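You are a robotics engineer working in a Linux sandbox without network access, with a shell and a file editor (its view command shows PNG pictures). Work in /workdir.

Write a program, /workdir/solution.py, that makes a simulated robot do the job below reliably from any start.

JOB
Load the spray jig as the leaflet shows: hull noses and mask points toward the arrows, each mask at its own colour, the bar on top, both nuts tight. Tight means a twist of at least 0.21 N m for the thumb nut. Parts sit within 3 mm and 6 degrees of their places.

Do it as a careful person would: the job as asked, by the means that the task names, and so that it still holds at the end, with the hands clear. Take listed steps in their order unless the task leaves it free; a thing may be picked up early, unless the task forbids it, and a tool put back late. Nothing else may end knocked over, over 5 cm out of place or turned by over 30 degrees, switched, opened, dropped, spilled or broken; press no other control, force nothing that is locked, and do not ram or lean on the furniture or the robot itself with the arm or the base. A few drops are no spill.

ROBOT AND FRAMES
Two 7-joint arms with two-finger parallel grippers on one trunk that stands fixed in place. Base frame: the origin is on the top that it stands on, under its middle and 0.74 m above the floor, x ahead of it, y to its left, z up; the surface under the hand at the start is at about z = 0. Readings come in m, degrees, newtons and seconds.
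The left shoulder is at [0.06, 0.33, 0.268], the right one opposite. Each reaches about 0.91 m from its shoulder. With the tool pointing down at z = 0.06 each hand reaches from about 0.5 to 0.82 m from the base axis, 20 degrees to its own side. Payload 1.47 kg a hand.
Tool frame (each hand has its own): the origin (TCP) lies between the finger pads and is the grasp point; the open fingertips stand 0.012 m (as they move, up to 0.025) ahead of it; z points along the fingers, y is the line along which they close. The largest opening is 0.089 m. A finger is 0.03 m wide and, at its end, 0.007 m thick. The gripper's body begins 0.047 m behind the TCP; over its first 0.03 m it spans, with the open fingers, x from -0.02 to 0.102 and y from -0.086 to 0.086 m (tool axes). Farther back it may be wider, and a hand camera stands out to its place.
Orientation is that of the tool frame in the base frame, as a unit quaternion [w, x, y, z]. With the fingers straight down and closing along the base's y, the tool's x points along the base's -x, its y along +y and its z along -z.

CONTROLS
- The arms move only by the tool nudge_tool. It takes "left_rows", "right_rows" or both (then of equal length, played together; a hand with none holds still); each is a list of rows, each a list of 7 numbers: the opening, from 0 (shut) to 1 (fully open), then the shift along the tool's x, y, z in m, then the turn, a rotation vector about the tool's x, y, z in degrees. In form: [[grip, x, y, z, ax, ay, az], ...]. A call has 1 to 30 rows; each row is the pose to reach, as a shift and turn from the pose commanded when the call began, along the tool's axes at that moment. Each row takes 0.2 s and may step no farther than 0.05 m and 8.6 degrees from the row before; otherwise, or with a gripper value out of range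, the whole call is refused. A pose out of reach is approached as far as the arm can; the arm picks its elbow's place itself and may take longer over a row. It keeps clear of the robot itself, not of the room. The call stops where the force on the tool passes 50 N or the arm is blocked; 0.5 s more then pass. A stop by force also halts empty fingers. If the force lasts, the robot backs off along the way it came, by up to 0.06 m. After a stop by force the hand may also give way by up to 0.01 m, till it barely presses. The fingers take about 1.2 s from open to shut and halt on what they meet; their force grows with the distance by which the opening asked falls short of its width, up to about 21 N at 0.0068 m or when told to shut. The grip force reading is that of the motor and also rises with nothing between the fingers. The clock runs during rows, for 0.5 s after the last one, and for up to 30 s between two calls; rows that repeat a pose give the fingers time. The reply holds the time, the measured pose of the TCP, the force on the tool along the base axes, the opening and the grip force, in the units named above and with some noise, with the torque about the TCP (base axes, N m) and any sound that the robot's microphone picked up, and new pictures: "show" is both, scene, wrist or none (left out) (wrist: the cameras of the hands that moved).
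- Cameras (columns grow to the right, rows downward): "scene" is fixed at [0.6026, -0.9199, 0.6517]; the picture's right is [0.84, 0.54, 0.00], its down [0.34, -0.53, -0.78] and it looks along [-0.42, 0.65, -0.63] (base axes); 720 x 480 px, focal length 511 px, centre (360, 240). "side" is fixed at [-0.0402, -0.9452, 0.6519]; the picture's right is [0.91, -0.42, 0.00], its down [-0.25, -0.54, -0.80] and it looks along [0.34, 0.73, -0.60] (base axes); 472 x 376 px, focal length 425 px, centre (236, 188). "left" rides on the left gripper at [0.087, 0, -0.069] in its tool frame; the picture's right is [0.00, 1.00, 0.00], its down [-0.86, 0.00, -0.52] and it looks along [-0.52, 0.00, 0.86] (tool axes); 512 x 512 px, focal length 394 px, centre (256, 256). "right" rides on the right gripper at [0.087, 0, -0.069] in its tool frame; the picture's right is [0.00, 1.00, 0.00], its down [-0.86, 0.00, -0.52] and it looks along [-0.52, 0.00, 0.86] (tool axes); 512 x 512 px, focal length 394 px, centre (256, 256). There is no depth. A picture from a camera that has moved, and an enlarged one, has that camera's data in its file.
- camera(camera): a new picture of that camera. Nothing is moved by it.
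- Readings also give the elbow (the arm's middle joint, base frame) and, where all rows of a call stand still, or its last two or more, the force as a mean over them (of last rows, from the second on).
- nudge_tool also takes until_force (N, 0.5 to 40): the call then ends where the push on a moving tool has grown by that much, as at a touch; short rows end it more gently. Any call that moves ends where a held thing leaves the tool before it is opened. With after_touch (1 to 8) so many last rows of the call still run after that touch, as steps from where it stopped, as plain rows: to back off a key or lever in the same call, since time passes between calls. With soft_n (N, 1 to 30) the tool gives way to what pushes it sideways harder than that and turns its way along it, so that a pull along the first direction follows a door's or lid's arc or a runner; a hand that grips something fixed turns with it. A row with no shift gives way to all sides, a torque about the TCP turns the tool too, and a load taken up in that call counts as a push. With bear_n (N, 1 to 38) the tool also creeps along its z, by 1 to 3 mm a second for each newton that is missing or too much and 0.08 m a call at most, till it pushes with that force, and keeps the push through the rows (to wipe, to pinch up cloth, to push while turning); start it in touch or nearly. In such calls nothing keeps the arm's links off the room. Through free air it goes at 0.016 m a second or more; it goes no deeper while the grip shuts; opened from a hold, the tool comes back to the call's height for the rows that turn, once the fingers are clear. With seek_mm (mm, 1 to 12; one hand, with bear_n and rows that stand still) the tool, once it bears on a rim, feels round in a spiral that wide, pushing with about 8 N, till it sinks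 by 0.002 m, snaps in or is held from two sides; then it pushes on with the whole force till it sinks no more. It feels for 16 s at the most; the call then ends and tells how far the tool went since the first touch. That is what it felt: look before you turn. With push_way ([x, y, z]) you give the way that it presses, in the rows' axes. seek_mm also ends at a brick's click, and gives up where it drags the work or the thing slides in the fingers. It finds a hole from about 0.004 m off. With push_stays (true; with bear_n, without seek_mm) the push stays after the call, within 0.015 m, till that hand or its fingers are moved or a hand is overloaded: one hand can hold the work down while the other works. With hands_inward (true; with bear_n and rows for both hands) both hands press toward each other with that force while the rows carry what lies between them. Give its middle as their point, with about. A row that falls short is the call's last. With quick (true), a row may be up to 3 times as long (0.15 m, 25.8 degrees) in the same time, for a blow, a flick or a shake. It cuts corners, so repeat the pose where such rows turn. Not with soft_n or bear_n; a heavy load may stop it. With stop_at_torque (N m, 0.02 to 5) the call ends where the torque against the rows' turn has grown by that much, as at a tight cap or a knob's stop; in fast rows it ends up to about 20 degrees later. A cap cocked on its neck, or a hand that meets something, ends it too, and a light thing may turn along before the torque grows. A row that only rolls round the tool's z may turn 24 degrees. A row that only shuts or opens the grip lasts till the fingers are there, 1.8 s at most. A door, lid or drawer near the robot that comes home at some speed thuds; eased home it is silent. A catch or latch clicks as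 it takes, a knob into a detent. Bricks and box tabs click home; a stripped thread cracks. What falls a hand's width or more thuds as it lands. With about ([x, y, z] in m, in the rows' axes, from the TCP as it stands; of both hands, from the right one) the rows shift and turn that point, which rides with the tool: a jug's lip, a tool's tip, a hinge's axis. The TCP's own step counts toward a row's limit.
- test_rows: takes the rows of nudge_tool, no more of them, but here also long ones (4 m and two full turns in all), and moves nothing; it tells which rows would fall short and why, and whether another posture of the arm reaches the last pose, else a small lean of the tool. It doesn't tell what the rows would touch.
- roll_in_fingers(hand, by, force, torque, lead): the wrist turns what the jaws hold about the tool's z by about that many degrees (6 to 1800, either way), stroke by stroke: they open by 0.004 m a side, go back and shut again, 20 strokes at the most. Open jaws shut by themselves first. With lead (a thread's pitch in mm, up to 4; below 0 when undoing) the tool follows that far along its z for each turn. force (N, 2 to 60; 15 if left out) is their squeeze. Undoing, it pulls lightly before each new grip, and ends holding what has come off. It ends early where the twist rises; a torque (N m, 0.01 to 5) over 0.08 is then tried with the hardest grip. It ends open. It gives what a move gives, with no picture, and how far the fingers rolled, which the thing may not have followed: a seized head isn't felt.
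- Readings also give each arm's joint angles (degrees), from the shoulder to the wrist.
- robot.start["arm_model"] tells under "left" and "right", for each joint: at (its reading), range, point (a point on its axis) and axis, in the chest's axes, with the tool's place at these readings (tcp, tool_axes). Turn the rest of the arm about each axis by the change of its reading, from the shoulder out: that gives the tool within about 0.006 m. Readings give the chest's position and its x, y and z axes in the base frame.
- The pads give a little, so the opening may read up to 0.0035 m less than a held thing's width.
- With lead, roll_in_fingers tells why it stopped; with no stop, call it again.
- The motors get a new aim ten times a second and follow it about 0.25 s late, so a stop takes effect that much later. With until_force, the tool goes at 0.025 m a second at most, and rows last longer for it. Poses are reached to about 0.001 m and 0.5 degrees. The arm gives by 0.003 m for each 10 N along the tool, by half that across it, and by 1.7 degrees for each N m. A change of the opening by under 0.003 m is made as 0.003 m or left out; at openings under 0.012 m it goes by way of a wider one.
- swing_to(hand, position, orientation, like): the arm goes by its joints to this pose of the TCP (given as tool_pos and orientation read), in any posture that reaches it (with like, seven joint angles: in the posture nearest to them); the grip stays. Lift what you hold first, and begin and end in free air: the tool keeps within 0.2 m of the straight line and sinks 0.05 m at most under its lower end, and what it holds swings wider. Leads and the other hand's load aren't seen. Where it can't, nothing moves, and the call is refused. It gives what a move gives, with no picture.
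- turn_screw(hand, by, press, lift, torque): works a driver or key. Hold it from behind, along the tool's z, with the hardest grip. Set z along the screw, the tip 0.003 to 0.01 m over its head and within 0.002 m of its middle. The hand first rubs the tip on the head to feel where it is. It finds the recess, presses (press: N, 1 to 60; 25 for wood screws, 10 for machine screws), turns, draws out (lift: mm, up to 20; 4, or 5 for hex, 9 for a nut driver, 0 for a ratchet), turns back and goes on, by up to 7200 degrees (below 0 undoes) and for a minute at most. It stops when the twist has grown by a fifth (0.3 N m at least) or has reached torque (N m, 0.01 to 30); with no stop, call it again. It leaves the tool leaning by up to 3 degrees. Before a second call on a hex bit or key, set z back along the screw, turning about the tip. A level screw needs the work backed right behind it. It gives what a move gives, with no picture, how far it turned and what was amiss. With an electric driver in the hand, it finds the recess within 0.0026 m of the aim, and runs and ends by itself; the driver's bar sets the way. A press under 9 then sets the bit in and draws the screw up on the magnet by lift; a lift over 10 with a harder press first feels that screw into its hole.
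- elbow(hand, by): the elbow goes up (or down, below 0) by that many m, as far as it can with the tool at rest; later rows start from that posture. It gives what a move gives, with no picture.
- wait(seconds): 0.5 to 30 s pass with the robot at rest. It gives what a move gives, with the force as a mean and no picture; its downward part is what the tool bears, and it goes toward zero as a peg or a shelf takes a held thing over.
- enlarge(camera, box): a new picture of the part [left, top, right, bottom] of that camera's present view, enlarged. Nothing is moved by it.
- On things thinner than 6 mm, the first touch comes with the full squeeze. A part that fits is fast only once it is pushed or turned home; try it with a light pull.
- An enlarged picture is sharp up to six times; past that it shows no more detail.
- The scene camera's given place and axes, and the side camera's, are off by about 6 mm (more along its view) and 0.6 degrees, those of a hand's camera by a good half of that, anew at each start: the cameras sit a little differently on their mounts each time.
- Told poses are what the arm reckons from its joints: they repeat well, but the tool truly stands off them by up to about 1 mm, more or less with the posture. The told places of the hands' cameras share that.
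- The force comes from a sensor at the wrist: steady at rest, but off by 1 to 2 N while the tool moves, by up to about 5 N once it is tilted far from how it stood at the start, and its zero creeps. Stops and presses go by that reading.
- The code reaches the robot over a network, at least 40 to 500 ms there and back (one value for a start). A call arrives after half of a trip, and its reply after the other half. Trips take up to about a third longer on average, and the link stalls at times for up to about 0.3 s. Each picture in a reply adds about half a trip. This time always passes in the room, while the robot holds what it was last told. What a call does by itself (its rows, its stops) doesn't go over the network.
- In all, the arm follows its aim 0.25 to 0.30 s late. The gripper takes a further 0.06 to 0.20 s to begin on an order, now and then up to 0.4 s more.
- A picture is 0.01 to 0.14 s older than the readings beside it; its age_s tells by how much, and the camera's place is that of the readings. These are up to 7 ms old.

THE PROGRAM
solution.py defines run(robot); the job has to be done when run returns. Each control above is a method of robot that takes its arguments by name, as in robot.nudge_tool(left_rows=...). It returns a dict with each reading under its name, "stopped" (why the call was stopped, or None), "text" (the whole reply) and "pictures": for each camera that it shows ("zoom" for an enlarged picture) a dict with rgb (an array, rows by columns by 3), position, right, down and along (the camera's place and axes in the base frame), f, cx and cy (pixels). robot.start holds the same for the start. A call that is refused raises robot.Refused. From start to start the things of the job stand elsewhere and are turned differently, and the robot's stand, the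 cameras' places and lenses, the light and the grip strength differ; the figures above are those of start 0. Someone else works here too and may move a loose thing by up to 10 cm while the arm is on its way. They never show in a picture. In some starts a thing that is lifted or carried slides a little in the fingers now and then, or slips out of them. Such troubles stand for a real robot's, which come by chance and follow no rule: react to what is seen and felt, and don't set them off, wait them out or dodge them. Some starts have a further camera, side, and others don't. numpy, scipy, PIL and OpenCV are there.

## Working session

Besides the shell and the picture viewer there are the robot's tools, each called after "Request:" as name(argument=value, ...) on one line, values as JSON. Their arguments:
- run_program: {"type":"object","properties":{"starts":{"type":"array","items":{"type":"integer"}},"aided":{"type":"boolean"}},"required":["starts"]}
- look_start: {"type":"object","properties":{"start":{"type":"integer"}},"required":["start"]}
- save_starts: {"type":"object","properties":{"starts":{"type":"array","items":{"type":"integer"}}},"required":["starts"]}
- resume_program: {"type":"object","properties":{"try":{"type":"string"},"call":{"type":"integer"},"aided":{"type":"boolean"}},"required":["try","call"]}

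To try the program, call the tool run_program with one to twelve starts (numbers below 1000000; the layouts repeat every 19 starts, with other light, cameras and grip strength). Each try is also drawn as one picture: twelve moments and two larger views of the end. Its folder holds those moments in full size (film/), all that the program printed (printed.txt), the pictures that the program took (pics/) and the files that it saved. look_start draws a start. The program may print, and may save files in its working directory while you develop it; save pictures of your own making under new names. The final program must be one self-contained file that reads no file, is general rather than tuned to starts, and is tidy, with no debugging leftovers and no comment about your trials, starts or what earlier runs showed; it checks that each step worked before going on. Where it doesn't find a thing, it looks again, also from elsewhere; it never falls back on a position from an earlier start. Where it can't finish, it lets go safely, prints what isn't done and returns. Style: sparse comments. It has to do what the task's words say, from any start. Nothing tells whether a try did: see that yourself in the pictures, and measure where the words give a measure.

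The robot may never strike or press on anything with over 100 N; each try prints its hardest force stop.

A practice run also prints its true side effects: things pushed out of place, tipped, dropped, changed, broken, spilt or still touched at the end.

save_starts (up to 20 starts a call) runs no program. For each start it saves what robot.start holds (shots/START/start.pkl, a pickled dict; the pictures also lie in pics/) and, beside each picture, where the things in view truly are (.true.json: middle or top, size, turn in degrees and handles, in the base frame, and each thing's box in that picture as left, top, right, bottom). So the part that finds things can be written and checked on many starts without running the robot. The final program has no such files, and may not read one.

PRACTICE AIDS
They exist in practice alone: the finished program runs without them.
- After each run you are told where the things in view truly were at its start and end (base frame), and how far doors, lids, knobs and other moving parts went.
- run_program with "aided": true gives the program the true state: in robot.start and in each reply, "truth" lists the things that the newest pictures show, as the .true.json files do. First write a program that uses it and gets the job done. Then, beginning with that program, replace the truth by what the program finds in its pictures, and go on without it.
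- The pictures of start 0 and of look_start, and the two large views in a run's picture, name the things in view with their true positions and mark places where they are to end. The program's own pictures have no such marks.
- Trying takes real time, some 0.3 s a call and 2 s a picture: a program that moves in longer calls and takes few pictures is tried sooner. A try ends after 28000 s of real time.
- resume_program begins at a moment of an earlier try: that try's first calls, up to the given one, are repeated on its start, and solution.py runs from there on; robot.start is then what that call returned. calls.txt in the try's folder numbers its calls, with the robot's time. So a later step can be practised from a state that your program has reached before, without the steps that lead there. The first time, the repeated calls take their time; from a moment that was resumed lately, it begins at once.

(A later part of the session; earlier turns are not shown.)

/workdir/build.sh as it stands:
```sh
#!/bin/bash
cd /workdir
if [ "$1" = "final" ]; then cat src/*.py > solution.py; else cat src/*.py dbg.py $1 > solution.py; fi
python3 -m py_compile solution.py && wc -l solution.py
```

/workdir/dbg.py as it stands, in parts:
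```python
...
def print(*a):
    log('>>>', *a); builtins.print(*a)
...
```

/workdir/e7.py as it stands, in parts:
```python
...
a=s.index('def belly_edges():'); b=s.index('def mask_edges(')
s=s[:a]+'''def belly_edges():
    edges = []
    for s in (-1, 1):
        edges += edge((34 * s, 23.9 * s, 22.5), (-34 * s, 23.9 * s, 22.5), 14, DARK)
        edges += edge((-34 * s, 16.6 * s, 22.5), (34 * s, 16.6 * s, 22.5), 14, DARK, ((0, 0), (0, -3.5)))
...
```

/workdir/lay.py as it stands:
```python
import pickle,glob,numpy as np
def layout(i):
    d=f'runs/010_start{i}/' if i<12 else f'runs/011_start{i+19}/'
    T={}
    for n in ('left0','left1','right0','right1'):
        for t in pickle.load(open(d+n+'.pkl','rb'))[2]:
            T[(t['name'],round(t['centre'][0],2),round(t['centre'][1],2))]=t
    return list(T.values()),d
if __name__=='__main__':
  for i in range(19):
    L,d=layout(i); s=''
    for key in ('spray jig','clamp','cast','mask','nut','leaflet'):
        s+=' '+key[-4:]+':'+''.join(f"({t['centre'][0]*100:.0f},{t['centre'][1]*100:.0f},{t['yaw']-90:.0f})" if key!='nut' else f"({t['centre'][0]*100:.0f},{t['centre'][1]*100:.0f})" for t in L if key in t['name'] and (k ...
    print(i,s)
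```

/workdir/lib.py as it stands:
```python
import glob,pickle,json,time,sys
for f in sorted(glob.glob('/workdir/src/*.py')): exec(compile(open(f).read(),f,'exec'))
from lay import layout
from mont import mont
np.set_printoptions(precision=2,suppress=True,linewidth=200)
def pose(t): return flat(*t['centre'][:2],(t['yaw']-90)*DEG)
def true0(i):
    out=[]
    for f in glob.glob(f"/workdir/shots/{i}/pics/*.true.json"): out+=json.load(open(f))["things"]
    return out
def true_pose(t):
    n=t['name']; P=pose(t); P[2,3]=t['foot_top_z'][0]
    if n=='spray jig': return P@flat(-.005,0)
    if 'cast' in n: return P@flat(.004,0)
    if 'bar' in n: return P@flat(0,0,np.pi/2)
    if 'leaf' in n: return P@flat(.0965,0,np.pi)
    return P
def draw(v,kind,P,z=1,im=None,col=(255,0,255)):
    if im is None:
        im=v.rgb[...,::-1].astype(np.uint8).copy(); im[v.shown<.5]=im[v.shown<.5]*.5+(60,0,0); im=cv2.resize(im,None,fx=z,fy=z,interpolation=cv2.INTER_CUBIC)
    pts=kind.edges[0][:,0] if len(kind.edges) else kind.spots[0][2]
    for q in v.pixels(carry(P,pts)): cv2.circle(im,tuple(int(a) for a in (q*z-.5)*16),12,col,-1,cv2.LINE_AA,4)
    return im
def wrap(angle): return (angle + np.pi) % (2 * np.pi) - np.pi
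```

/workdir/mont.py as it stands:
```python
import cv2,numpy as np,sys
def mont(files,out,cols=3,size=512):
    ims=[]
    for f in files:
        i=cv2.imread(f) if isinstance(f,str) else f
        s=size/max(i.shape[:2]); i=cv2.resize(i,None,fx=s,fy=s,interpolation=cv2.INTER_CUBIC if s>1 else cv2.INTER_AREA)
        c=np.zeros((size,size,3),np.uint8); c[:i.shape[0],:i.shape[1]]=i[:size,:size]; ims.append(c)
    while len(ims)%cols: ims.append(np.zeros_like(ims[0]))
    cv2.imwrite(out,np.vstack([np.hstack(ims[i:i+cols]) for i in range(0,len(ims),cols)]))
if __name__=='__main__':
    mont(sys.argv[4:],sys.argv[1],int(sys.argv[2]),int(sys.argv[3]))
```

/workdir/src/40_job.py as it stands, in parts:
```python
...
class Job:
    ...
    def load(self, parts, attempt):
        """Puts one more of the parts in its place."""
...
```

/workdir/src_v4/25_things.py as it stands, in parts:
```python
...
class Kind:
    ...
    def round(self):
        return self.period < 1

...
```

Request:
run_program(starts=[200,201,202,203,204,205,206,207,208,209,210,211])

```text
start 200: the program ran to its end; ended at 922 s after 380 calls; force stops 0; side effects: none; picture: runs/052_start200/film.png
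truly, at the start (base frame, m): spray jig middle [0.312, 0.03, 0.041], turned -90.0 degrees; plain sand casting middle [0.352, 0.24, 0.011], turned 95.0 degrees; green spray mask middle [0.456, -0.343, 0.015], turned 129.0 degrees; plain sand casting middle [0.316, 0.338, 0.011], turned -139.0 degrees; brown spray mask middle [0.25, -0.197, 0.015], turned -102.0 degrees; plain sand casting middle [0.529, 0.376, 0.011], turned 111.0 degrees; white spray mask middle [0.299, -0.323, 0.015], turned 112.0 degrees; clamp bar middle [0.433, -0.033, 0.006], turned -94.0 degrees; thumb nut middle [0.466, 0.203, 0.008], turned 53.0 degrees; thumb nut middle [0.508, -0.229, 0.008], turned 105.0 degrees; white paint jar middle [0.656, -0.44, 0.036], turned -74.0 degrees; brown paint jar middle [0.668, -0.365, 0.036], turned -88.0 degrees; green paint jar middle [0.656, -0.29, 0.036], turned -102.0 degrees; spray jig leaflet middle [0.615, 0.03, 0.133], turned -90.0 degrees
truly, at the end (base frame, m): spray jig middle [0.312, 0.03, 0.041], turned -90.0 degrees; plain sand casting middle [0.321, 0.12, 0.025], turned -90.0 degrees; green spray mask middle [0.317, 0.12, 0.042], turned -90.0 degrees; plain sand casting middle [0.321, 0.03, 0.025], turned -90.0 degrees; brown spray mask middle [0.317, 0.03, 0.042], turned -90.0 degrees; plain sand casting middle [0.321, -0.061, 0.025], turned -90.0 degrees; white spray mask middle [0.317, -0.061, 0.042], turned -90.0 degrees; clamp bar middle [0.318, 0.03, 0.063], turned -90.0 degrees; thumb nut middle [0.317, 0.178, 0.076], turned 40.0 degrees; thumb nut middle [0.317, -0.118, 0.076], turned 93.0 degrees
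The jig is loaded and both nuts are tight.

start 201: the program ran to its end; ended at 982 s after 389 calls; force stops 0; side effects: none; picture: runs/052_start201/film.png
truly, at the start (base frame, m): spray jig middle [0.284, 0.174, 0.041], turned -94.0 degrees; plain sand casting middle [0.46, 0.542, 0.011], turned -121.0 degrees; green spray mask middle [0.309, -0.285, 0.015], turned -132.0 degrees; plain sand casting middle [0.312, 0.435, 0.011], turned -121.0 degrees; brown spray mask middle [0.286, -0.056, 0.015], turned -80.0 degrees; plain sand casting middle [0.172, 0.441, 0.011], turned -53.0 degrees; white spray mask middle [0.352, -0.156, 0.015], turned 71.0 degrees; clamp bar middle [0.487, 0.159, 0.006], turned -90.0 degrees; thumb nut middle [0.435, 0.441, 0.008], turned -55.0 degrees; thumb nut middle [0.424, -0.031, 0.008], turned -123.0 degrees; spray jig leaflet middle [0.622, 0.187, 0.133], turned -90.0 degrees; green paint jar middle [0.656, -0.14, 0.036], turned -102.0 degrees; brown paint jar middle [0.668, -0.215, 0.036], turned -88.0 degrees; white paint jar middle [0.656, -0.29, 0.036], turned -74.0 degrees
truly, at the end (base frame, m): spray jig middle [0.284, 0.174, 0.041], turned -94.0 degrees; plain sand casting middle [0.287, 0.084, 0.025], turned -94.0 degrees; green spray mask middle [0.294, 0.264, 0.042], turned -94.0 degrees; plain sand casting middle [0.291, 0.173, 0.025], turned -94.0 degrees; brown spray mask middle [0.288, 0.174, 0.042], turned -94.0 degrees; plain sand casting middle [0.298, 0.263, 0.025], turned -94.0 degrees; white spray mask middle [0.283, 0.085, 0.042], turned -94.0 degrees; clamp bar middle [0.29, 0.174, 0.063], turned -94.0 degrees; thumb nut middle [0.279, 0.026, 0.076], turned -164.0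 degrees; thumb nut middle [0.298, 0.321, 0.076], turned -157.0 degrees
The jig is loaded and both nuts are tight.

start 202: the program ran to its end; ended at 1033 s after 405 calls; force stops 0; side effects: none; picture: runs/052_start202/film.png
truly, at the start (base frame, m): spray jig middle [0.312, 0.18, 0.041], turned -90.0 degrees; plain sand casting middle [0.219, 0.428, 0.011], turned -11.0 degrees; green spray mask middle [0.459, -0.307, 0.015], turned 130.0 degrees; plain sand casting middle [0.483, 0.531, 0.011], turned -51.0 degrees; brown spray mask middle [0.255, -0.051, 0.015], turned 87.0 degrees; plain sand casting middle [0.336, 0.555, 0.011], turned -90.0 degrees; white spray mask middle [0.365, -0.169, 0.015], turned 91.0 degrees; clamp bar middle [0.441, 0.18, 0.006], turned -90.0 degrees; thumb nut middle [0.336, 0.441, 0.008], turned -161.0 degrees; thumb nut middle [0.575, -0.058, 0.008], turned -115.0 degrees; spray jig leaflet middle [0.591, 0.211, 0.133], turned -83.0 degrees; green paint jar middle [0.656, -0.14, 0.036], turned -102.0 degrees; brown paint jar middle [0.668, -0.215, 0.036], turned -88.0 degrees; white paint jar middle [0.656, -0.29, 0.036], turned -74.0 degrees
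truly, at the end (base frame, m): spray jig middle [0.312, 0.18, 0.041], turned -90.0 degrees; plain sand casting middle [0.321, 0.271, 0.025], turned -90.0 degrees; green spray mask middle [0.317, 0.271, 0.042], turned -90.0 degrees; plain sand casting middle [0.321, 0.09, 0.025], turned -90.0 degrees; brown spray mask middle [0.317, 0.18, 0.042], turned -90.0 degrees; plain sand casting middle [0.321, 0.181, 0.025], turned -90.0 degrees; white spray mask middle [0.317, 0.091, 0.042], turned -90.0 degrees; clamp bar middle [0.317, 0.181, 0.063], turned -90.0 degrees; thumb nut middle [0.317, 0.328, 0.076], turned -177.0 degrees; thumb nut middle [0.317, 0.032, 0.076], turned -130.0 degrees
The jig is loaded and both nuts are tight.

start 203: the program ran to its end; ended at 853 s after 383 calls; force stops 0; side effects: none; picture: runs/052_start203/film.png
truly, at the start (base frame, m): spray jig middle [0.235, 0.068, 0.041], turned -99.0 degrees; plain sand casting middle [0.296, 0.321, 0.011], turned -87.0 degrees; green spray mask middle [0.293, -0.367, 0.015], turned 48.0 degrees; plain sand casting middle [0.299, 0.422, 0.011], turned 84.0 degrees; brown spray mask middle [0.351, -0.161, 0.015], turned -89.0 degrees; plain sand casting middle [0.374, 0.52, 0.011], turned -56.0 degrees; white spray mask middle [0.202, -0.235, 0.015], turned 91.0 degrees; clamp bar middle [0.396, 0.16, 0.006], turned 91.0 degrees; thumb nut middle [0.397, 0.374, 0.008], turned 47.0 degrees; thumb nut middle [0.395, -0.232, 0.008], turned -53.0 degrees; white paint jar middle [0.656, -0.39, 0.036], turned -74.0 degrees; brown paint jar middle [0.668, -0.315, 0.036], turned -88.0 degrees; green paint jar middle [0.656, -0.24, 0.036], turned -102.0 degrees; spray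 jig leaflet middle [0.59, 0.096, 0.133], turned -99.0 degrees
truly, at the end (base frame, m): spray jig middle [0.235, 0.069, 0.041], turned -99.0 degrees; plain sand casting middle [0.244, 0.067, 0.025], turned -99.0 degrees; green spray mask middle [0.255, 0.158, 0.042], turned -99.0 degrees; plain sand casting middle [0.259, 0.157, 0.025], turned -99.0 degrees; brown spray mask middle [0.24, 0.067, 0.042], turned -99.0 degrees; plain sand casting middle [0.23, -0.022, 0.025], turned -99.0 degrees; white spray mask middle [0.227, -0.021, 0.042], turned -98.0 degrees; clamp bar middle [0.241, 0.068, 0.063], turned 81.0 degrees; thumb nut middle [0.262, 0.214, 0.076], turned 24.0 degrees; thumb nut middle [0.217, -0.078, 0.076], turned 16.0 degrees
The jig is loaded and both nuts are tight.

start 204: the program ran to its end; ended at 864 s after 363 calls; force stops 0; side effects: none; picture: runs/052_start204/film.png
truly, at the start (base frame, m): spray jig middle [0.262, 0.18, 0.041], turned -90.0 degrees; plain sand casting middle [0.435, 0.578, 0.011], turned -156.0 degrees; green spray mask middle [0.416, -0.302, 0.015], turned -21.0 degrees; plain sand casting middle [0.077, 0.473, 0.011], turned 52.0 degrees; brown spray mask middle [0.162, -0.049, 0.015], turned -91.0 degrees; plain sand casting middle [0.276, 0.505, 0.011], turned 144.0 degrees; white spray mask middle [0.381, -0.165, 0.015], turned 62.0 degrees; clamp bar middle [0.372, 0.159, 0.006], turned -91.0 degrees; thumb nut middle [0.387, 0.42, 0.008], turned 145.0 degrees; thumb nut middle [0.437, -0.071, 0.008], turned 110.0 degrees; spray jig leaflet middle [0.545, 0.195, 0.133], turned -90.0 degrees; green paint jar middle [0.606, -0.14, 0.036], turned -102.0 degrees; brown paint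 jar middle [0.618, -0.215, 0.036], turned -88.0 degrees; white paint jar middle [0.606, -0.29, 0.036], turned -74.0 degrees
truly, at the end (base frame, m): spray jig middle [0.262, 0.18, 0.041], turned -90.0 degrees; plain sand casting middle [0.272, 0.27, 0.025], turned -90.0 degrees; green spray mask middle [0.268, 0.27, 0.042], turned -90.0 degrees; plain sand casting middle [0.271, 0.181, 0.025], turned -90.0 degrees; brown spray mask middle [0.267, 0.181, 0.042], turned -90.0 degrees; plain sand casting middle [0.271, 0.09, 0.025], turned -90.0 degrees; white spray mask middle [0.267, 0.09, 0.042], turned -90.0 degrees; clamp bar middle [0.267, 0.18, 0.063], turned -90.0 degrees; thumb nut middle [0.267, 0.032, 0.076], turned 42.0 degrees; thumb nut middle [0.267, 0.328, 0.076], turned 97.0 degrees
The jig is loaded and both nuts are tight.

start 205: the program ran to its end; ended at 1955 s after 860 calls; force stops 0; side effects: none; picture: runs/052_start205/film.png
truly, at the start (base frame, m): spray jig middle [0.262, 0.13, 0.041], turned -90.0 degrees; plain sand casting middle [0.207, 0.358, 0.011], turned 102.0 degrees; green spray mask middle [0.251, -0.334, 0.015], turned 144.0 degrees; plain sand casting middle [0.259, 0.457, 0.011], turned -61.0 degrees; brown spray mask middle [0.439, -0.177, 0.015], turned -13.0 degrees; plain sand casting middle [0.213, 0.589, 0.011], turned 61.0 degrees; white spray mask middle [0.077, -0.195, 0.015], turned 109.0 degrees; clamp bar middle [0.392, 0.136, 0.006], turned -84.0 degrees; thumb nut middle [0.364, 0.383, 0.008], turned 68.0 degrees; thumb nut middle [0.412, -0.074, 0.008], turned -103.0 degrees; spray jig leaflet middle [0.55, 0.214, 0.133], turned -86.0 degrees; green paint jar middle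 [0.606, -0.19, 0.036], turned -102.0 degrees; brown paint jar middle [0.618, -0.265, 0.036], turned -88.0 degrees; white paint jar middle [0.606, -0.34, 0.036], turned -74.0 degrees
truly, at the end (base frame, m): spray jig middle [0.262, 0.13, 0.041], turned -90.0 degrees; plain sand casting middle [0.271, 0.13, 0.025], turned -90.0 degrees; green spray mask middle [0.267, 0.22, 0.042], turned -90.0 degrees; plain sand casting middle [0.271, 0.22, 0.025], turned -90.0 degrees; brown spray mask middle [0.266, 0.13, 0.042], turned -90.0 degrees; plain sand casting middle [0.271, 0.04, 0.025], turned -90.0 degrees; white spray mask middle [0.267, 0.04, 0.042], turned -90.0 degrees; clamp bar middle [0.266, 0.13, 0.063], turned -90.0 degrees; thumb nut middle [0.267, -0.018, 0.076], turned -34.0 degrees; thumb nut middle [0.462, 0.01, 0.01], turned 4.0 degrees
load: the white mask has been moved
fasten: stopped in row 6 (right hand): the held thing left the tool; the commanded pose is now the measured one
fasten: the upturned nut lies otherwise than planned for
fasten: stopped in row 6 (right hand): the held thing left the tool; the commanded pose is now the measured one
fasten: the upturned nut lies otherwise than planned for
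fasten: stopped in row 4 (left hand): the held thing left the tool; the commanded pose is now the measured one
fasten: the upturned nut lies otherwise than planned for
fasten: stopped (right hand): the held thing left the tool; the commanded pose is now the measured one
fasten: the nut isn't in sight
fasten: the nut isn't in sight
fasten: the nut isn't in sight
fasten: the nut isn't in sight
fasten: the nut isn't in sight
fasten: the nut isn't in sight
fasten: the nut isn't in sight
fasten: the nut isn't in sight
fasten: the nut isn't in sight
fasten: the nut isn't in sight
fasten: the nut isn't in sight
fasten: the nut isn't in sight
fasten: the nut isn't in sight
Giving up: fasten failed 20 times
Not done: nut not in place

start 206: the program ran to its end; ended at 1028 s after 389 calls; force stops 0; side effects: none; picture: runs/052_start206/film.png
truly, at the start (base frame, m): spray jig middle [0.312, 0.18, 0.041], turned -90.0 degrees; plain sand casting middle [0.186, 0.42, 0.011], turned -68.0 degrees; green spray mask middle [0.439, -0.244, 0.015], turned -91.0 degrees; plain sand casting middle [0.526, 0.504, 0.011], turned 179.0 degrees; brown spray mask middle [0.187, -0.054, 0.015], turned 95.0 degrees; plain sand casting middle [0.321, 0.527, 0.011], turned 4.0 degrees; white spray mask middle [0.209, -0.15, 0.015], turned 90.0 degrees; clamp bar middle [0.438, 0.171, 0.006], turned -95.0 degrees; thumb nut middle [0.382, 0.404, 0.008], turned -167.0 degrees; thumb nut middle [0.403, -0.179, 0.008], turned -5.0 degrees; spray jig leaflet middle [0.613, 0.181, 0.133], turned -90.0 degrees; green paint jar middle [0.656, -0.14, 0.036], turned -102.0 degrees; brown paint jar middle [0.668, -0.215, 0.036], turned -88.0 degrees; white paint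 jar middle [0.656, -0.29, 0.036], turned -74.0 degrees
truly, at the end (base frame, m): spray jig middle [0.312, 0.18, 0.041], turned -90.0 degrees; plain sand casting middle [0.321, 0.271, 0.025], turned -90.0 degrees; green spray mask middle [0.317, 0.271, 0.042], turned -90.0 degrees; plain sand casting middle [0.32, 0.09, 0.025], turned -90.0 degrees; brown spray mask middle [0.317, 0.18, 0.042], turned -90.0 degrees; plain sand casting middle [0.321, 0.18, 0.025], turned -90.0 degrees; white spray mask middle [0.316, 0.09, 0.042], turned -90.0 degrees; clamp bar middle [0.317, 0.181, 0.063], turned -90.0 degrees; thumb nut middle [0.317, 0.032, 0.076], turned 91.0 degrees; thumb nut middle [0.317, 0.328, 0.076], turned 64.0 degrees
load: the hull isn't where it was
The jig is loaded and both nuts are tight.

start 207: the program ran to its end; ended at 1053 s after 387 calls; force stops 0; side effects: none; picture: runs/052_start207/film.png
truly, at the start (base frame, m): spray jig middle [0.262, 0.18, 0.041], turned -90.0 degrees; plain sand casting middle [0.47, 0.471, 0.011], turned 110.0 degrees; green spray mask middle [0.28, -0.273, 0.015], turned -1.0 degrees; brown spray mask middle [0.331, -0.047, 0.015], turned -84.0 degrees; plain sand casting middle [0.215, 0.699, 0.011], turned -132.0 degrees; white spray mask middle [0.241, -0.126, 0.015], turned 91.0 degrees; clamp bar middle [0.403, 0.202, 0.006], turned -87.0 degrees; thumb nut middle [0.26, 0.396, 0.008], turned 109.0 degrees; thumb nut middle [0.442, -0.133, 0.008], turned 169.0 degrees; spray jig leaflet middle [0.549, 0.181, 0.133], turned -86.0 degrees; green paint jar middle [0.606, -0.14, 0.036], turned -102.0 degrees; brown paint jar middle [0.618, -0.215, 0.036], turned -88.0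 degrees; white paint jar middle [0.606, -0.29, 0.036], turned -74.0 degrees
truly, at the end (base frame, m): spray jig middle [0.262, 0.18, 0.041], turned -90.0 degrees; plain sand casting middle [0.271, 0.27, 0.025], turned -90.0 degrees; green spray mask middle [0.267, 0.27, 0.042], turned -90.0 degrees; plain sand casting middle [0.27, 0.18, 0.025], turned -90.0 degrees; brown spray mask middle [0.266, 0.181, 0.042], turned -90.0 degrees; plain sand casting middle [0.27, 0.09, 0.025], turned -90.0 degrees; white spray mask middle [0.267, 0.091, 0.042], turned -91.0 degrees; clamp bar middle [0.267, 0.181, 0.063], turned -90.0 degrees; thumb nut middle [0.267, 0.328, 0.076], turned 94.0 degrees; thumb nut middle [0.266, 0.032, 0.076], turned 155.0 degrees
The jig is loaded and both nuts are tight.

start 208: the program ran to its end; ended at 1001 s after 430 calls; force stops 0; side effects: none; picture: runs/052_start208/film.png
truly, at the start (base frame, m): spray jig middle [0.312, 0.13, 0.041], turned -90.0 degrees; plain sand casting middle [0.388, 0.364, 0.011], turned 86.0 degrees; green spray mask middle [0.301, -0.368, 0.015], turned -12.0 degrees; plain sand casting middle [0.159, 0.405, 0.011], turned -81.0 degrees; brown spray mask middle [0.339, -0.123, 0.015], turned -103.0 degrees; plain sand casting middle [0.331, 0.557, 0.011], turned -31.0 degrees; white spray mask middle [0.502, -0.235, 0.015], turned -104.0 degrees; clamp bar middle [0.437, 0.05, 0.006], turned -89.0 degrees; thumb nut middle [0.423, 0.451, 0.008], turned -122.0 degrees; thumb nut middle [0.506, -0.119, 0.008], turned 172.0 degrees; spray jig leaflet middle [0.615, 0.13, 0.133], turned -90.0 degrees; green paint jar middle [0.656, -0.19, 0.036], turned -102.0 degrees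; brown paint jar middle [0.668, -0.265, 0.036], turned -88.0 degrees; white paint jar middle [0.656, -0.34, 0.036], turned -74.0 degrees
truly, at the end (base frame, m): spray jig middle [0.312, 0.13, 0.041], turned -90.0 degrees; plain sand casting middle [0.321, 0.13, 0.025], turned -90.0 degrees; green spray mask middle [0.318, 0.221, 0.042], turned -90.0 degrees; plain sand casting middle [0.322, 0.22, 0.025], turned -90.0 degrees; brown spray mask middle [0.317, 0.13, 0.042], turned -90.0 degrees; plain sand casting middle [0.321, 0.04, 0.025], turned -90.0 degrees; white spray mask middle [0.317, 0.04, 0.042], turned -90.0 degrees; clamp bar middle [0.316, 0.129, 0.063], turned -90.0 degrees; thumb nut middle [0.317, 0.278, 0.076], turned -143.0 degrees; thumb nut middle [0.317, -0.018, 0.076], turned -112.0 degrees
load: the hull has shifted in the fingers
load: the hull has shifted in the fingers
The jig is loaded and both nuts are tight.

start 209: the program ran to its end; ended at 898 s after 400 calls; force stops 0; side effects: none; picture: runs/052_start209/film.png
truly, at the start (base frame, m): spray jig middle [0.312, -0.12, 0.041], turned -90.0 degrees; plain sand casting middle [0.11, 0.092, 0.011], turned 95.0 degrees; green spray mask middle [0.187, -0.541, 0.015], turned -60.0 degrees; plain sand casting middle [0.364, 0.204, 0.011], turned -166.0 degrees; brown spray mask middle [0.252, -0.363, 0.015], turned -63.0 degrees; plain sand casting middle [0.17, 0.232, 0.011], turned -178.0 degrees; white spray mask middle [0.41, -0.533, 0.015], turned 1.0 degrees; clamp bar middle [0.448, -0.052, 0.006], turned -83.0 degrees; thumb nut middle [0.542, 0.167, 0.008], turned -79.0 degrees; thumb nut middle [0.389, -0.419, 0.008], turned 30.0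 degrees; spray jig leaflet middle [0.607, -0.121, 0.133], turned -86.0 degrees
truly, at the end (base frame, m): spray jig middle [0.312, -0.12, 0.041], turned -90.0 degrees; plain sand casting middle [0.322, -0.03, 0.025], turned -90.0 degrees; green spray mask middle [0.318, -0.031, 0.042], turned -90.0 degrees; plain sand casting middle [0.322, -0.21, 0.025], turned -90.0 degrees; brown spray mask middle [0.317, -0.12, 0.042], turned -90.0 degrees; plain sand casting middle [0.322, -0.12, 0.025], turned -90.0 degrees; white spray mask middle [0.317, -0.21, 0.042], turned -90.0 degrees; clamp bar middle [0.318, -0.12, 0.063], turned -90.0 degrees; thumb nut middle [0.317, 0.028, 0.076], turned -90.0 degrees; thumb nut middle [0.317, -0.268, 0.076], turned 17.0 degrees
The jig is loaded and both nuts are tight.

start 210: the program ran to its end; ended at 920 s after 400 calls; force stops 0; side effects: none; picture: runs/052_start210/film.png
truly, at the start (base frame, m): spray jig middle [0.312, 0.08, 0.041], turned -90.0 degrees; plain sand casting middle [0.514, 0.414, 0.011], turned 90.0 degrees; green spray mask middle [0.242, -0.318, 0.015], turned -30.0 degrees; plain sand casting middle [0.241, 0.362, 0.011], turned -49.0 degrees; brown spray mask middle [0.257, -0.179, 0.015], turned 2.0 degrees; plain sand casting middle [0.423, 0.557, 0.011], turned 86.0 degrees; white spray mask middle [0.352, -0.253, 0.015], turned 12.0 degrees; clamp bar middle [0.446, 0.08, 0.006], turned -92.0 degrees; thumb nut middle [0.379, 0.348, 0.008], turned -71.0 degrees; thumb nut middle [0.373, -0.143, 0.008], turned 57.0 degrees; spray jig leaflet middle [0.615, 0.08, 0.133], turned -90.0 degrees; green paint jar middle [0.656, -0.24, 0.036], turned -102.0 degrees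; brown paint jar middle [0.668, -0.315, 0.036], turned -88.0 degrees; white paint jar middle [0.656, -0.39, 0.036], turned -74.0 degrees
truly, at the end (base frame, m): spray jig middle [0.312, 0.08, 0.041], turned -90.0 degrees; plain sand casting middle [0.321, -0.01, 0.025], turned -90.0 degrees; green spray mask middle [0.316, 0.169, 0.042], turned -90.0 degrees; plain sand casting middle [0.32, 0.17, 0.025], turned -90.0 degrees; brown spray mask middle [0.317, 0.08, 0.042], turned -90.0 degrees; plain sand casting middle [0.322, 0.08, 0.025], turned -90.0 degrees; white spray mask middle [0.317, -0.01, 0.042], turned -90.0 degrees; clamp bar middle [0.317, 0.081, 0.063], turned -90.0 degrees; thumb nut middle [0.317, 0.228, 0.076], turned -85.0 degrees; thumb nut middle [0.317, -0.068, 0.076], turned 43.0 degrees
The jig is loaded and both nuts are tight.

start 211: the program ran to its end; ended at 1041 s after 446 calls; force stops 0; side effects: none; picture: runs/052_start211/film.png
truly, at the start (base frame, m): spray jig middle [0.215, 0.16, 0.041], turned -86.0 degrees; plain sand casting middle [0.38, 0.245, 0.011], turned -175.0 degrees; green spray mask middle [0.204, -0.342, 0.015], turned 115.0 degrees; plain sand casting middle [0.377, 0.547, 0.011], turned 98.0 degrees; brown spray mask middle [0.289, -0.081, 0.015], turned -90.0 degrees; plain sand casting middle [0.249, 0.577, 0.011], turned -123.0 degrees; white spray mask middle [0.338, -0.202, 0.015], turned 86.0 degrees; clamp bar middle [0.441, 0.18, 0.006], turned -90.0 degrees; thumb nut middle [0.436, 0.392, 0.008], turned -85.0 degrees; thumb nut middle [0.504, -0.125, 0.008], turned 126.0 degrees; green paint jar middle [0.656, -0.14, 0.036], turned -102.0 degrees; brown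 paint jar middle [0.668, -0.215, 0.036], turned -88.0 degrees; spray jig leaflet middle [0.588, 0.191, 0.133], turned -93.0 degrees; white paint jar middle [0.656, -0.29, 0.036], turned -74.0 degrees
truly, at the end (base frame, m): spray jig middle [0.215, 0.16, 0.041], turned -86.0 degrees; plain sand casting middle [0.218, 0.251, 0.025], turned -86.0 degrees; green spray mask middle [0.214, 0.252, 0.042], turned -86.0 degrees; plain sand casting middle [0.231, 0.071, 0.025], turned -86.0 degrees; brown spray mask middle [0.221, 0.161, 0.042], turned -86.0 degrees; plain sand casting middle [0.224, 0.162, 0.025], turned -86.0 degrees; white spray mask middle [0.227, 0.071, 0.042], turned -86.0 degrees; clamp bar middle [0.22, 0.162, 0.063], turned -86.0 degrees; thumb nut middle [0.231, 0.013, 0.076], turned 174.0 degrees; thumb nut middle [0.209, 0.308, 0.076], turned 120.0 degrees
load: the green mask had to be put down on the way
fasten: stopped (right hand): the held thing left the tool; the commanded pose is now the measured one
The jig is loaded and both nuts are tight.
```

View /workdir/runs/052_start205/film.png

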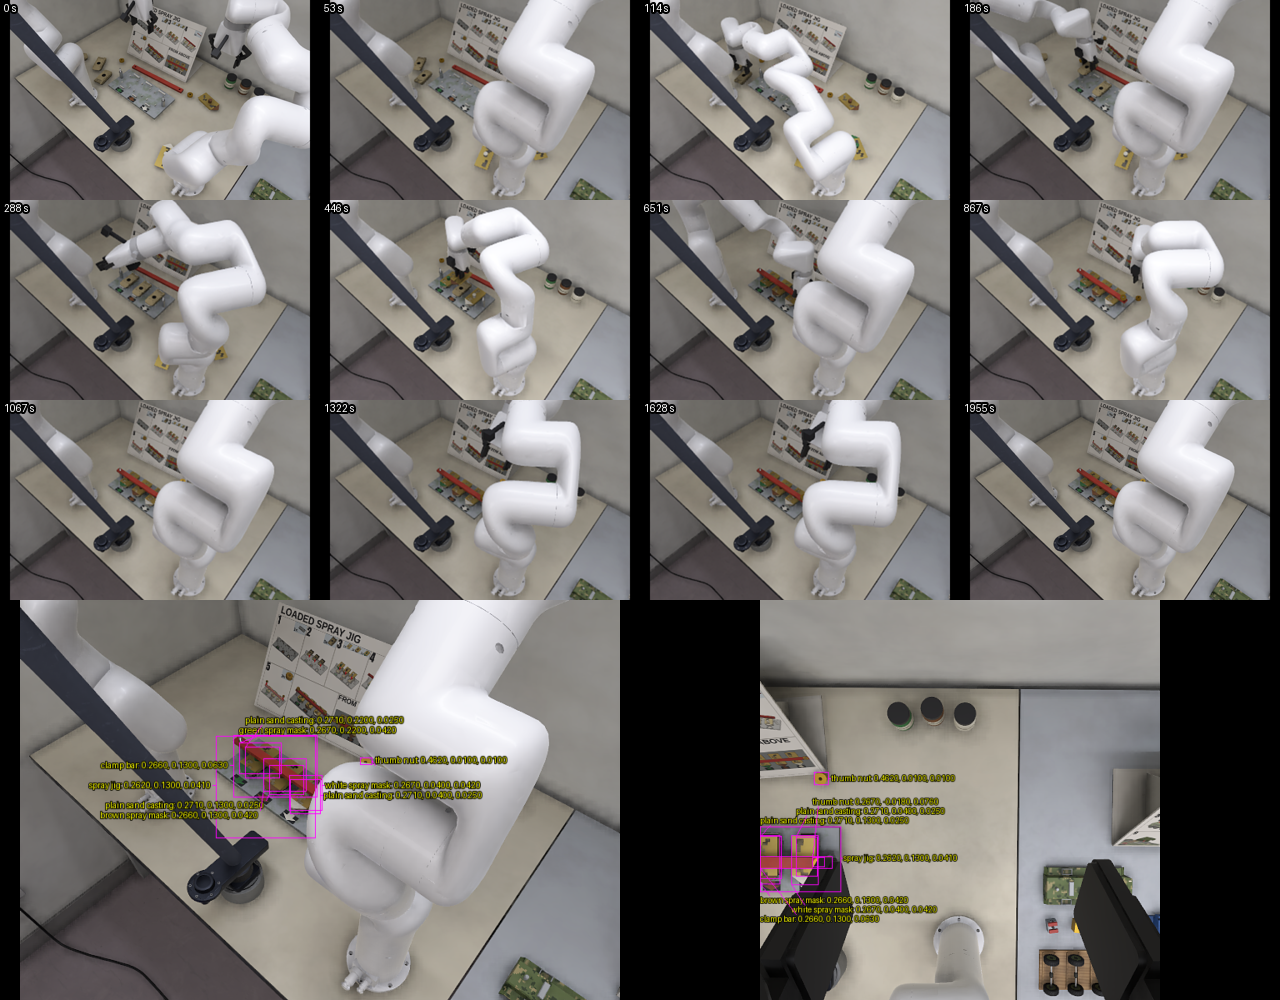

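```bash
cd /workdir; cp solution.py final_v1.py; ls runs/052_start205/pics | wc -l; ls runs/052_start205/pics | sed -n '130,230p' | grep png | tr '\n' ' '; cat runs/052_start205/pics/$(ls runs/052_start205/pics | grep json | sed -n 100p)
```

```text
548
326_left.png 329_left.png 331_left.png 337_left.png 371_left.png 377_right.png 379_right.png 387_left.png 389_left.png 391_right.png 393_right.png 398_right.png 401_right.png 403_right.png 412_left.png 414_left.png 416_right.png 418_right.png 423_right.png 429_left.png 431_left.png 443_left.png 445_left.png 447_right.png 450_right.png 454_right.png 457_right.png 459_right.png 470_left.png 472_left.png 475_right.png 477_right.png 481_left.png 484_left.png 486_left.png 488_left.png 490_left.png 493_left.png 499_right.png 501_right.png 503_right.png 505_right.png 507_left.png 509_left.png 510_right.png 512_right.png 516_left.png 519_left.png 521_left.png 524_left.png 526_left.png {"position": [0.5447, 0.3718, 0.5], "right": [-0.4981, -0.8672, -0.0005], "down": [-0.8672, 0.4981, 0.0023], "along": [-0.0018, 0.0017, -1.0], "f": 394.3, "cx": 256.0, "cy": 256.0, "age_s": 0.025}
```

```bash
cd /workdir; cat > t60.py <<'E'
from lib import *
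import os
run='052_start205'; P=np.array([0.462,0.010,0.010]); ims=[]; seen=set()
for f in sorted(glob.glob(f'runs/{run}/pics/*.json')):
    n=int(os.path.basename(f)[:3])
    if n<465: continue
    c=json.load(open(f))
    if 'position' not in c: continue
    l=np.array([c['right'],c['down'],c['along']])@(P-c['position']); u=l[:2]/l[2]*c['f']+256
    key=tuple(np.round(c['position'],2))
    if l[2]>0 and (u>40).all() and (u<472).all() and key not in seen:
        seen.add(key); im=cv2.imread(f[:-5]+'.png'); u=u.astype(int)
        im=cv2.resize(im[u[1]-40:u[1]+40,u[0]-40:u[0]+40],None,fx=4,fy=4,interpolation=cv2.INTER_CUBIC); cv2.putText(im,os.path.basename(f)[:-5],(4,16),0,.5,(255,0,255),1); ims.append(im); print(f,c['position'])
ims+=[np.zeros_like(ims[0])]*(-len(ims)%4)
cv2.imwrite('v/a.png',np.vstack([np.hstack(ims[i:i+4]) for i in range(0,min(len(ims),8),4)]))
E
python3 t60.py; sed -n '455,472p' runs/052_start205/calls.txt
```

```text
runs/052_start205/pics/470_left.json [0.4255, 0.3276, 0.7619]
runs/052_start205/pics/475_right.json [0.4249, -0.3297, 0.7618]
runs/052_start205/pics/490_left.json [0.1806, 0.1317, 0.4998]
runs/052_start205/pics/493_left.json [0.5439, 0.1307, 0.5006]
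runs/052_start205/pics/501_right.json [0.543, -0.108, 0.4996]
runs/052_start205/pics/686_right.json [0.4251, -0.3293, 0.7618]
runs/052_start205/pics/739_left.json [0.545, 0.1314, 0.5002]
455 1039.7 s nudge_tool
456 1042.2 s nudge_tool
457 1043.3 s nudge_tool
458 1047.4 s nudge_tool
459 1049.8 s swing_to
460 1052.0 s swing_to
461 1053.1 s nudge_tool
462 1055.9 s swing_to
463 1058.0 s swing_to
464 1059.2 s nudge_tool
465 1063.0 s swing_to
466 1064.1 s nudge_tool
467 1067.1 s swing_to
468 1068.2 s nudge_tool
469 1071.6 s swing_to
470 1072.8 s nudge_tool
471 1075.7 s swing_to
472 1077.8 s swing_to
```

View /workdir/v/a.png

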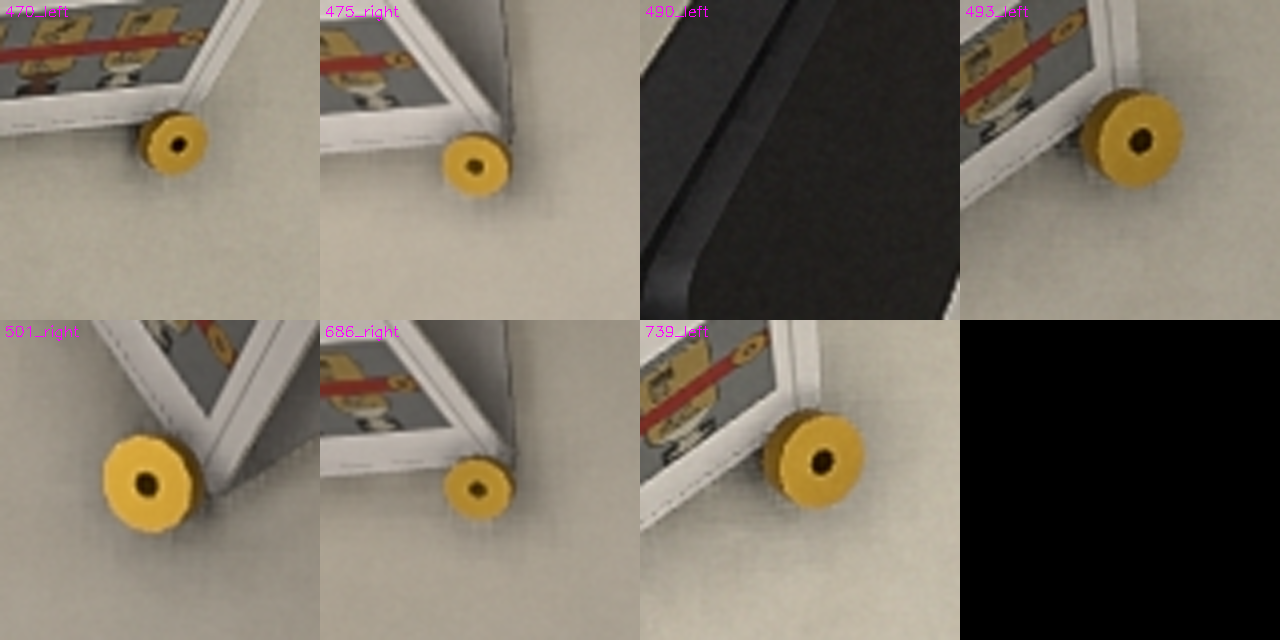

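```bash
cd /workdir; sed -n '377,466p' runs/052_start205/calls.txt | awk '{printf "%s:%s:%s  ", $1,$2,substr($4,1,2)} END{print ""}'; for f in $(ls runs/052_start205/pics/{3[7-9],4[0-6]}*.json); do echo -n "$(basename $f .json) $(python3 -c "import json;print(json.load(open('$f'))['position'])");  "; done; ./build.sh
```

```text
377:882.0:nu  378:884.2:nu  379:885.3:nu  380:886.8:nu  381:889.3:nu  382:890.5:nu  383:891.9:nu  384:893.3:nu  385:895.0:nu  386:896.6:nu  387:897.7:nu  388:900.1:sw  389:902.6:sw  390:904.9:nu  391:905.9:nu  392:908.4:nu  393:909.5:nu  394:912.5:nu  395:913.5:nu  396:916.1:nu  397:917.4:nu  398:921.0:nu  399:923.4:sw  400:925.5:sw  401:926.6:nu  402:929.2:nu  403:930.6:sw  404:931.7:nu  405:934.2:nu  406:935.4:nu  407:936.8:nu  408:939.3:nu  409:940.6:nu  410:942.3:nu  411:944.4:nu  412:945.5:nu  413:948.1:sw  414:950.3:sw  415:952.8:sw  416:955.1:nu  417:956.3:nu  418:958.8:nu  419:959.9:nu  420:962.4:nu  421:963.5:nu  422:966.0:nu  423:967.1:nu  424:971.2:nu  425:973.6:sw  426:976.6:sw  427:977.9:nu  428:980.6:sw  429:982.9:sw  430:984.0:nu  431:987.8:sw  432:988.8:nu  433:991.7:sw  434:992.8:nu  435:996.0:sw  436:997.3:nu  437:1000.0:sw  438:1002.1:sw  439:1003.2:nu  440:1005.9:sw  441:1008.3:nu  442:1010.9:sw  443:1013.6:sw  444:1014.7:nu  445:1018.1:sw  446:1019.3:nu  447:1022.6:sw  448:1023.7:nu  449:1027.1:sw  450:1028.2:nu  451:1033.5:sw  452:1034.7:nu  453:1037.2:nu  454:1038.4:nu  455:1039.7:nu  456:1042.2:nu  457:1043.3:nu  458:1047.4:nu  459:1049.8:sw  460:1052.0:sw  461:1053.1:nu  462:1055.9:sw  463:1058.0:sw  464:1059.2:nu  465:1063.0:sw  466:1064.1:nu  
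371_left [0.1913, 0.0244, 0.2345];  377_right [0.4571, 0.0023, 0.2009];  379_right [0.4551, 0.002, 0.1358];  387_left [0.4264, 0.3285, 0.762];  389_left [0.4265, 0.3285, 0.7618];  391_right [0.4247, -0.3285, 0.7621];  393_right [0.4247, -0.3285, 0.762];  398_right [0.3162, 0.0339, 0.2005];  401_right [0.3149, 0.0344, 0.2087];  403_right [0.313, 0.0336, 0.1447];  412_left [0.4265, 0.3286, 0.7616];  414_left [0.4266, 0.3285, 0.7615];  416_right [0.425, -0.3291, 0.7616];  418_right [0.425, -0.3291, 0.7617];  423_right [0.4477, -0.0397, 0.2007];  429_left [0.4458, -0.0414, 0.2102];  431_left [0.4452, -0.0408, 0.1438];  443_left [0.4258, 0.3279, 0.7622];  445_left [0.4258, 0.3278, 0.762];  447_right [0.4246, -0.329, 0.7612];  450_right [0.4246, -0.3291, 0.7611];  454_right [0.4043, -0.1188, 0.2003];  457_right [0.4014, -0.1178, 0.209];  459_right [0.402, -0.1181, 0.1442];  1978 solution.py
```

Request:
run_program(starts=[205,208], aided=true)

```text
start 205: the program ran to its end; ended at 1159 s after 456 calls; force stops 0; side effects: none; picture: runs/053_start205/film.png
truly, at the start (base frame, m): spray jig middle [0.262, 0.13, 0.041], turned -90.0 degrees; plain sand casting middle [0.207, 0.358, 0.011], turned 102.0 degrees; green spray mask middle [0.251, -0.334, 0.015], turned 144.0 degrees; plain sand casting middle [0.259, 0.457, 0.011], turned -61.0 degrees; brown spray mask middle [0.439, -0.177, 0.015], turned -13.0 degrees; plain sand casting middle [0.213, 0.589, 0.011], turned 61.0 degrees; white spray mask middle [0.077, -0.195, 0.015], turned 109.0 degrees; clamp bar middle [0.392, 0.136, 0.006], turned -84.0 degrees; thumb nut middle [0.364, 0.383, 0.008], turned 68.0 degrees; thumb nut middle [0.412, -0.074, 0.008], turned -103.0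 degrees; spray jig leaflet middle [0.55, 0.214, 0.133], turned -86.0 degrees; green paint jar middle [0.606, -0.19, 0.036], turned -102.0 degrees; brown paint jar middle [0.618, -0.265, 0.036], turned -88.0 degrees; white paint jar middle [0.606, -0.34, 0.036], turned -74.0 degrees
truly, at the end (base frame, m): spray jig middle [0.262, 0.13, 0.041], turned -90.0 degrees; plain sand casting middle [0.272, 0.13, 0.025], turned -90.0 degrees; green spray mask middle [0.267, 0.22, 0.042], turned -90.0 degrees; plain sand casting middle [0.271, 0.22, 0.025], turned -90.0 degrees; brown spray mask middle [0.267, 0.13, 0.042], turned -90.0 degrees; plain sand casting middle [0.271, 0.04, 0.025], turned -90.0 degrees; white spray mask middle [0.267, 0.04, 0.042], turned -90.0 degrees; clamp bar middle [0.267, 0.13, 0.063], turned -90.0 degrees; thumb nut middle [0.267, -0.018, 0.076], turned -31.0 degrees; thumb nut middle [0.267, 0.278, 0.076], turned 154.0 degrees
fasten: stopped in row 5 (right hand): the held thing left the tool; the commanded pose is now the measured one
fasten: the upturned nut lies otherwise than planned for
fasten: the nut had to be turned over
The jig is loaded and both nuts are tight.

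start 208: the program ran to its end; ended at 962 s after 423 calls; force stops 0; side effects: none; picture: runs/053_start208/film.png
truly, at the start (base frame, m): spray jig middle [0.312, 0.13, 0.041], turned -90.0 degrees; plain sand casting middle [0.388, 0.364, 0.011], turned 86.0 degrees; green spray mask middle [0.301, -0.368, 0.015], turned -12.0 degrees; plain sand casting middle [0.159, 0.405, 0.011], turned -81.0 degrees; brown spray mask middle [0.339, -0.123, 0.015], turned -103.0 degrees; plain sand casting middle [0.331, 0.557, 0.011], turned -31.0 degrees; white spray mask middle [0.502, -0.235, 0.015], turned -104.0 degrees; clamp bar middle [0.437, 0.05, 0.006], turned -89.0 degrees; thumb nut middle [0.423, 0.451, 0.008], turned -122.0 degrees; thumb nut middle [0.506, -0.119, 0.008], turned 172.0 degrees; spray jig leaflet middle [0.615, 0.13, 0.133], turned -90.0 degrees; green paint jar middle [0.656, -0.19, 0.036], turned -102.0 degrees; brown paint jar middle [0.668, -0.265, 0.036], turned -88.0 degrees; white paint jar middle [0.656, -0.34, 0.036], turned -74.0 degrees
truly, at the end (base frame, m): spray jig middle [0.312, 0.13, 0.041], turned -90.0 degrees; plain sand casting middle [0.322, 0.041, 0.025], turned -90.0 degrees; green spray mask middle [0.317, 0.221, 0.042], turned -90.0 degrees; plain sand casting middle [0.322, 0.13, 0.025], turned -90.0 degrees; brown spray mask middle [0.318, 0.13, 0.042], turned -90.0 degrees; plain sand casting middle [0.321, 0.221, 0.025], turned -90.0 degrees; white spray mask middle [0.317, 0.041, 0.042], turned -90.0 degrees; clamp bar middle [0.318, 0.13, 0.063], turned -90.0 degrees; thumb nut middle [0.317, 0.278, 0.076], turned -138.0 degrees; thumb nut middle [0.317, -0.018, 0.076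], turned 178.0 degrees
load: the hull has shifted in the fingers
fasten: the nut isn't where it was
The jig is loaded and both nuts are tight.
```

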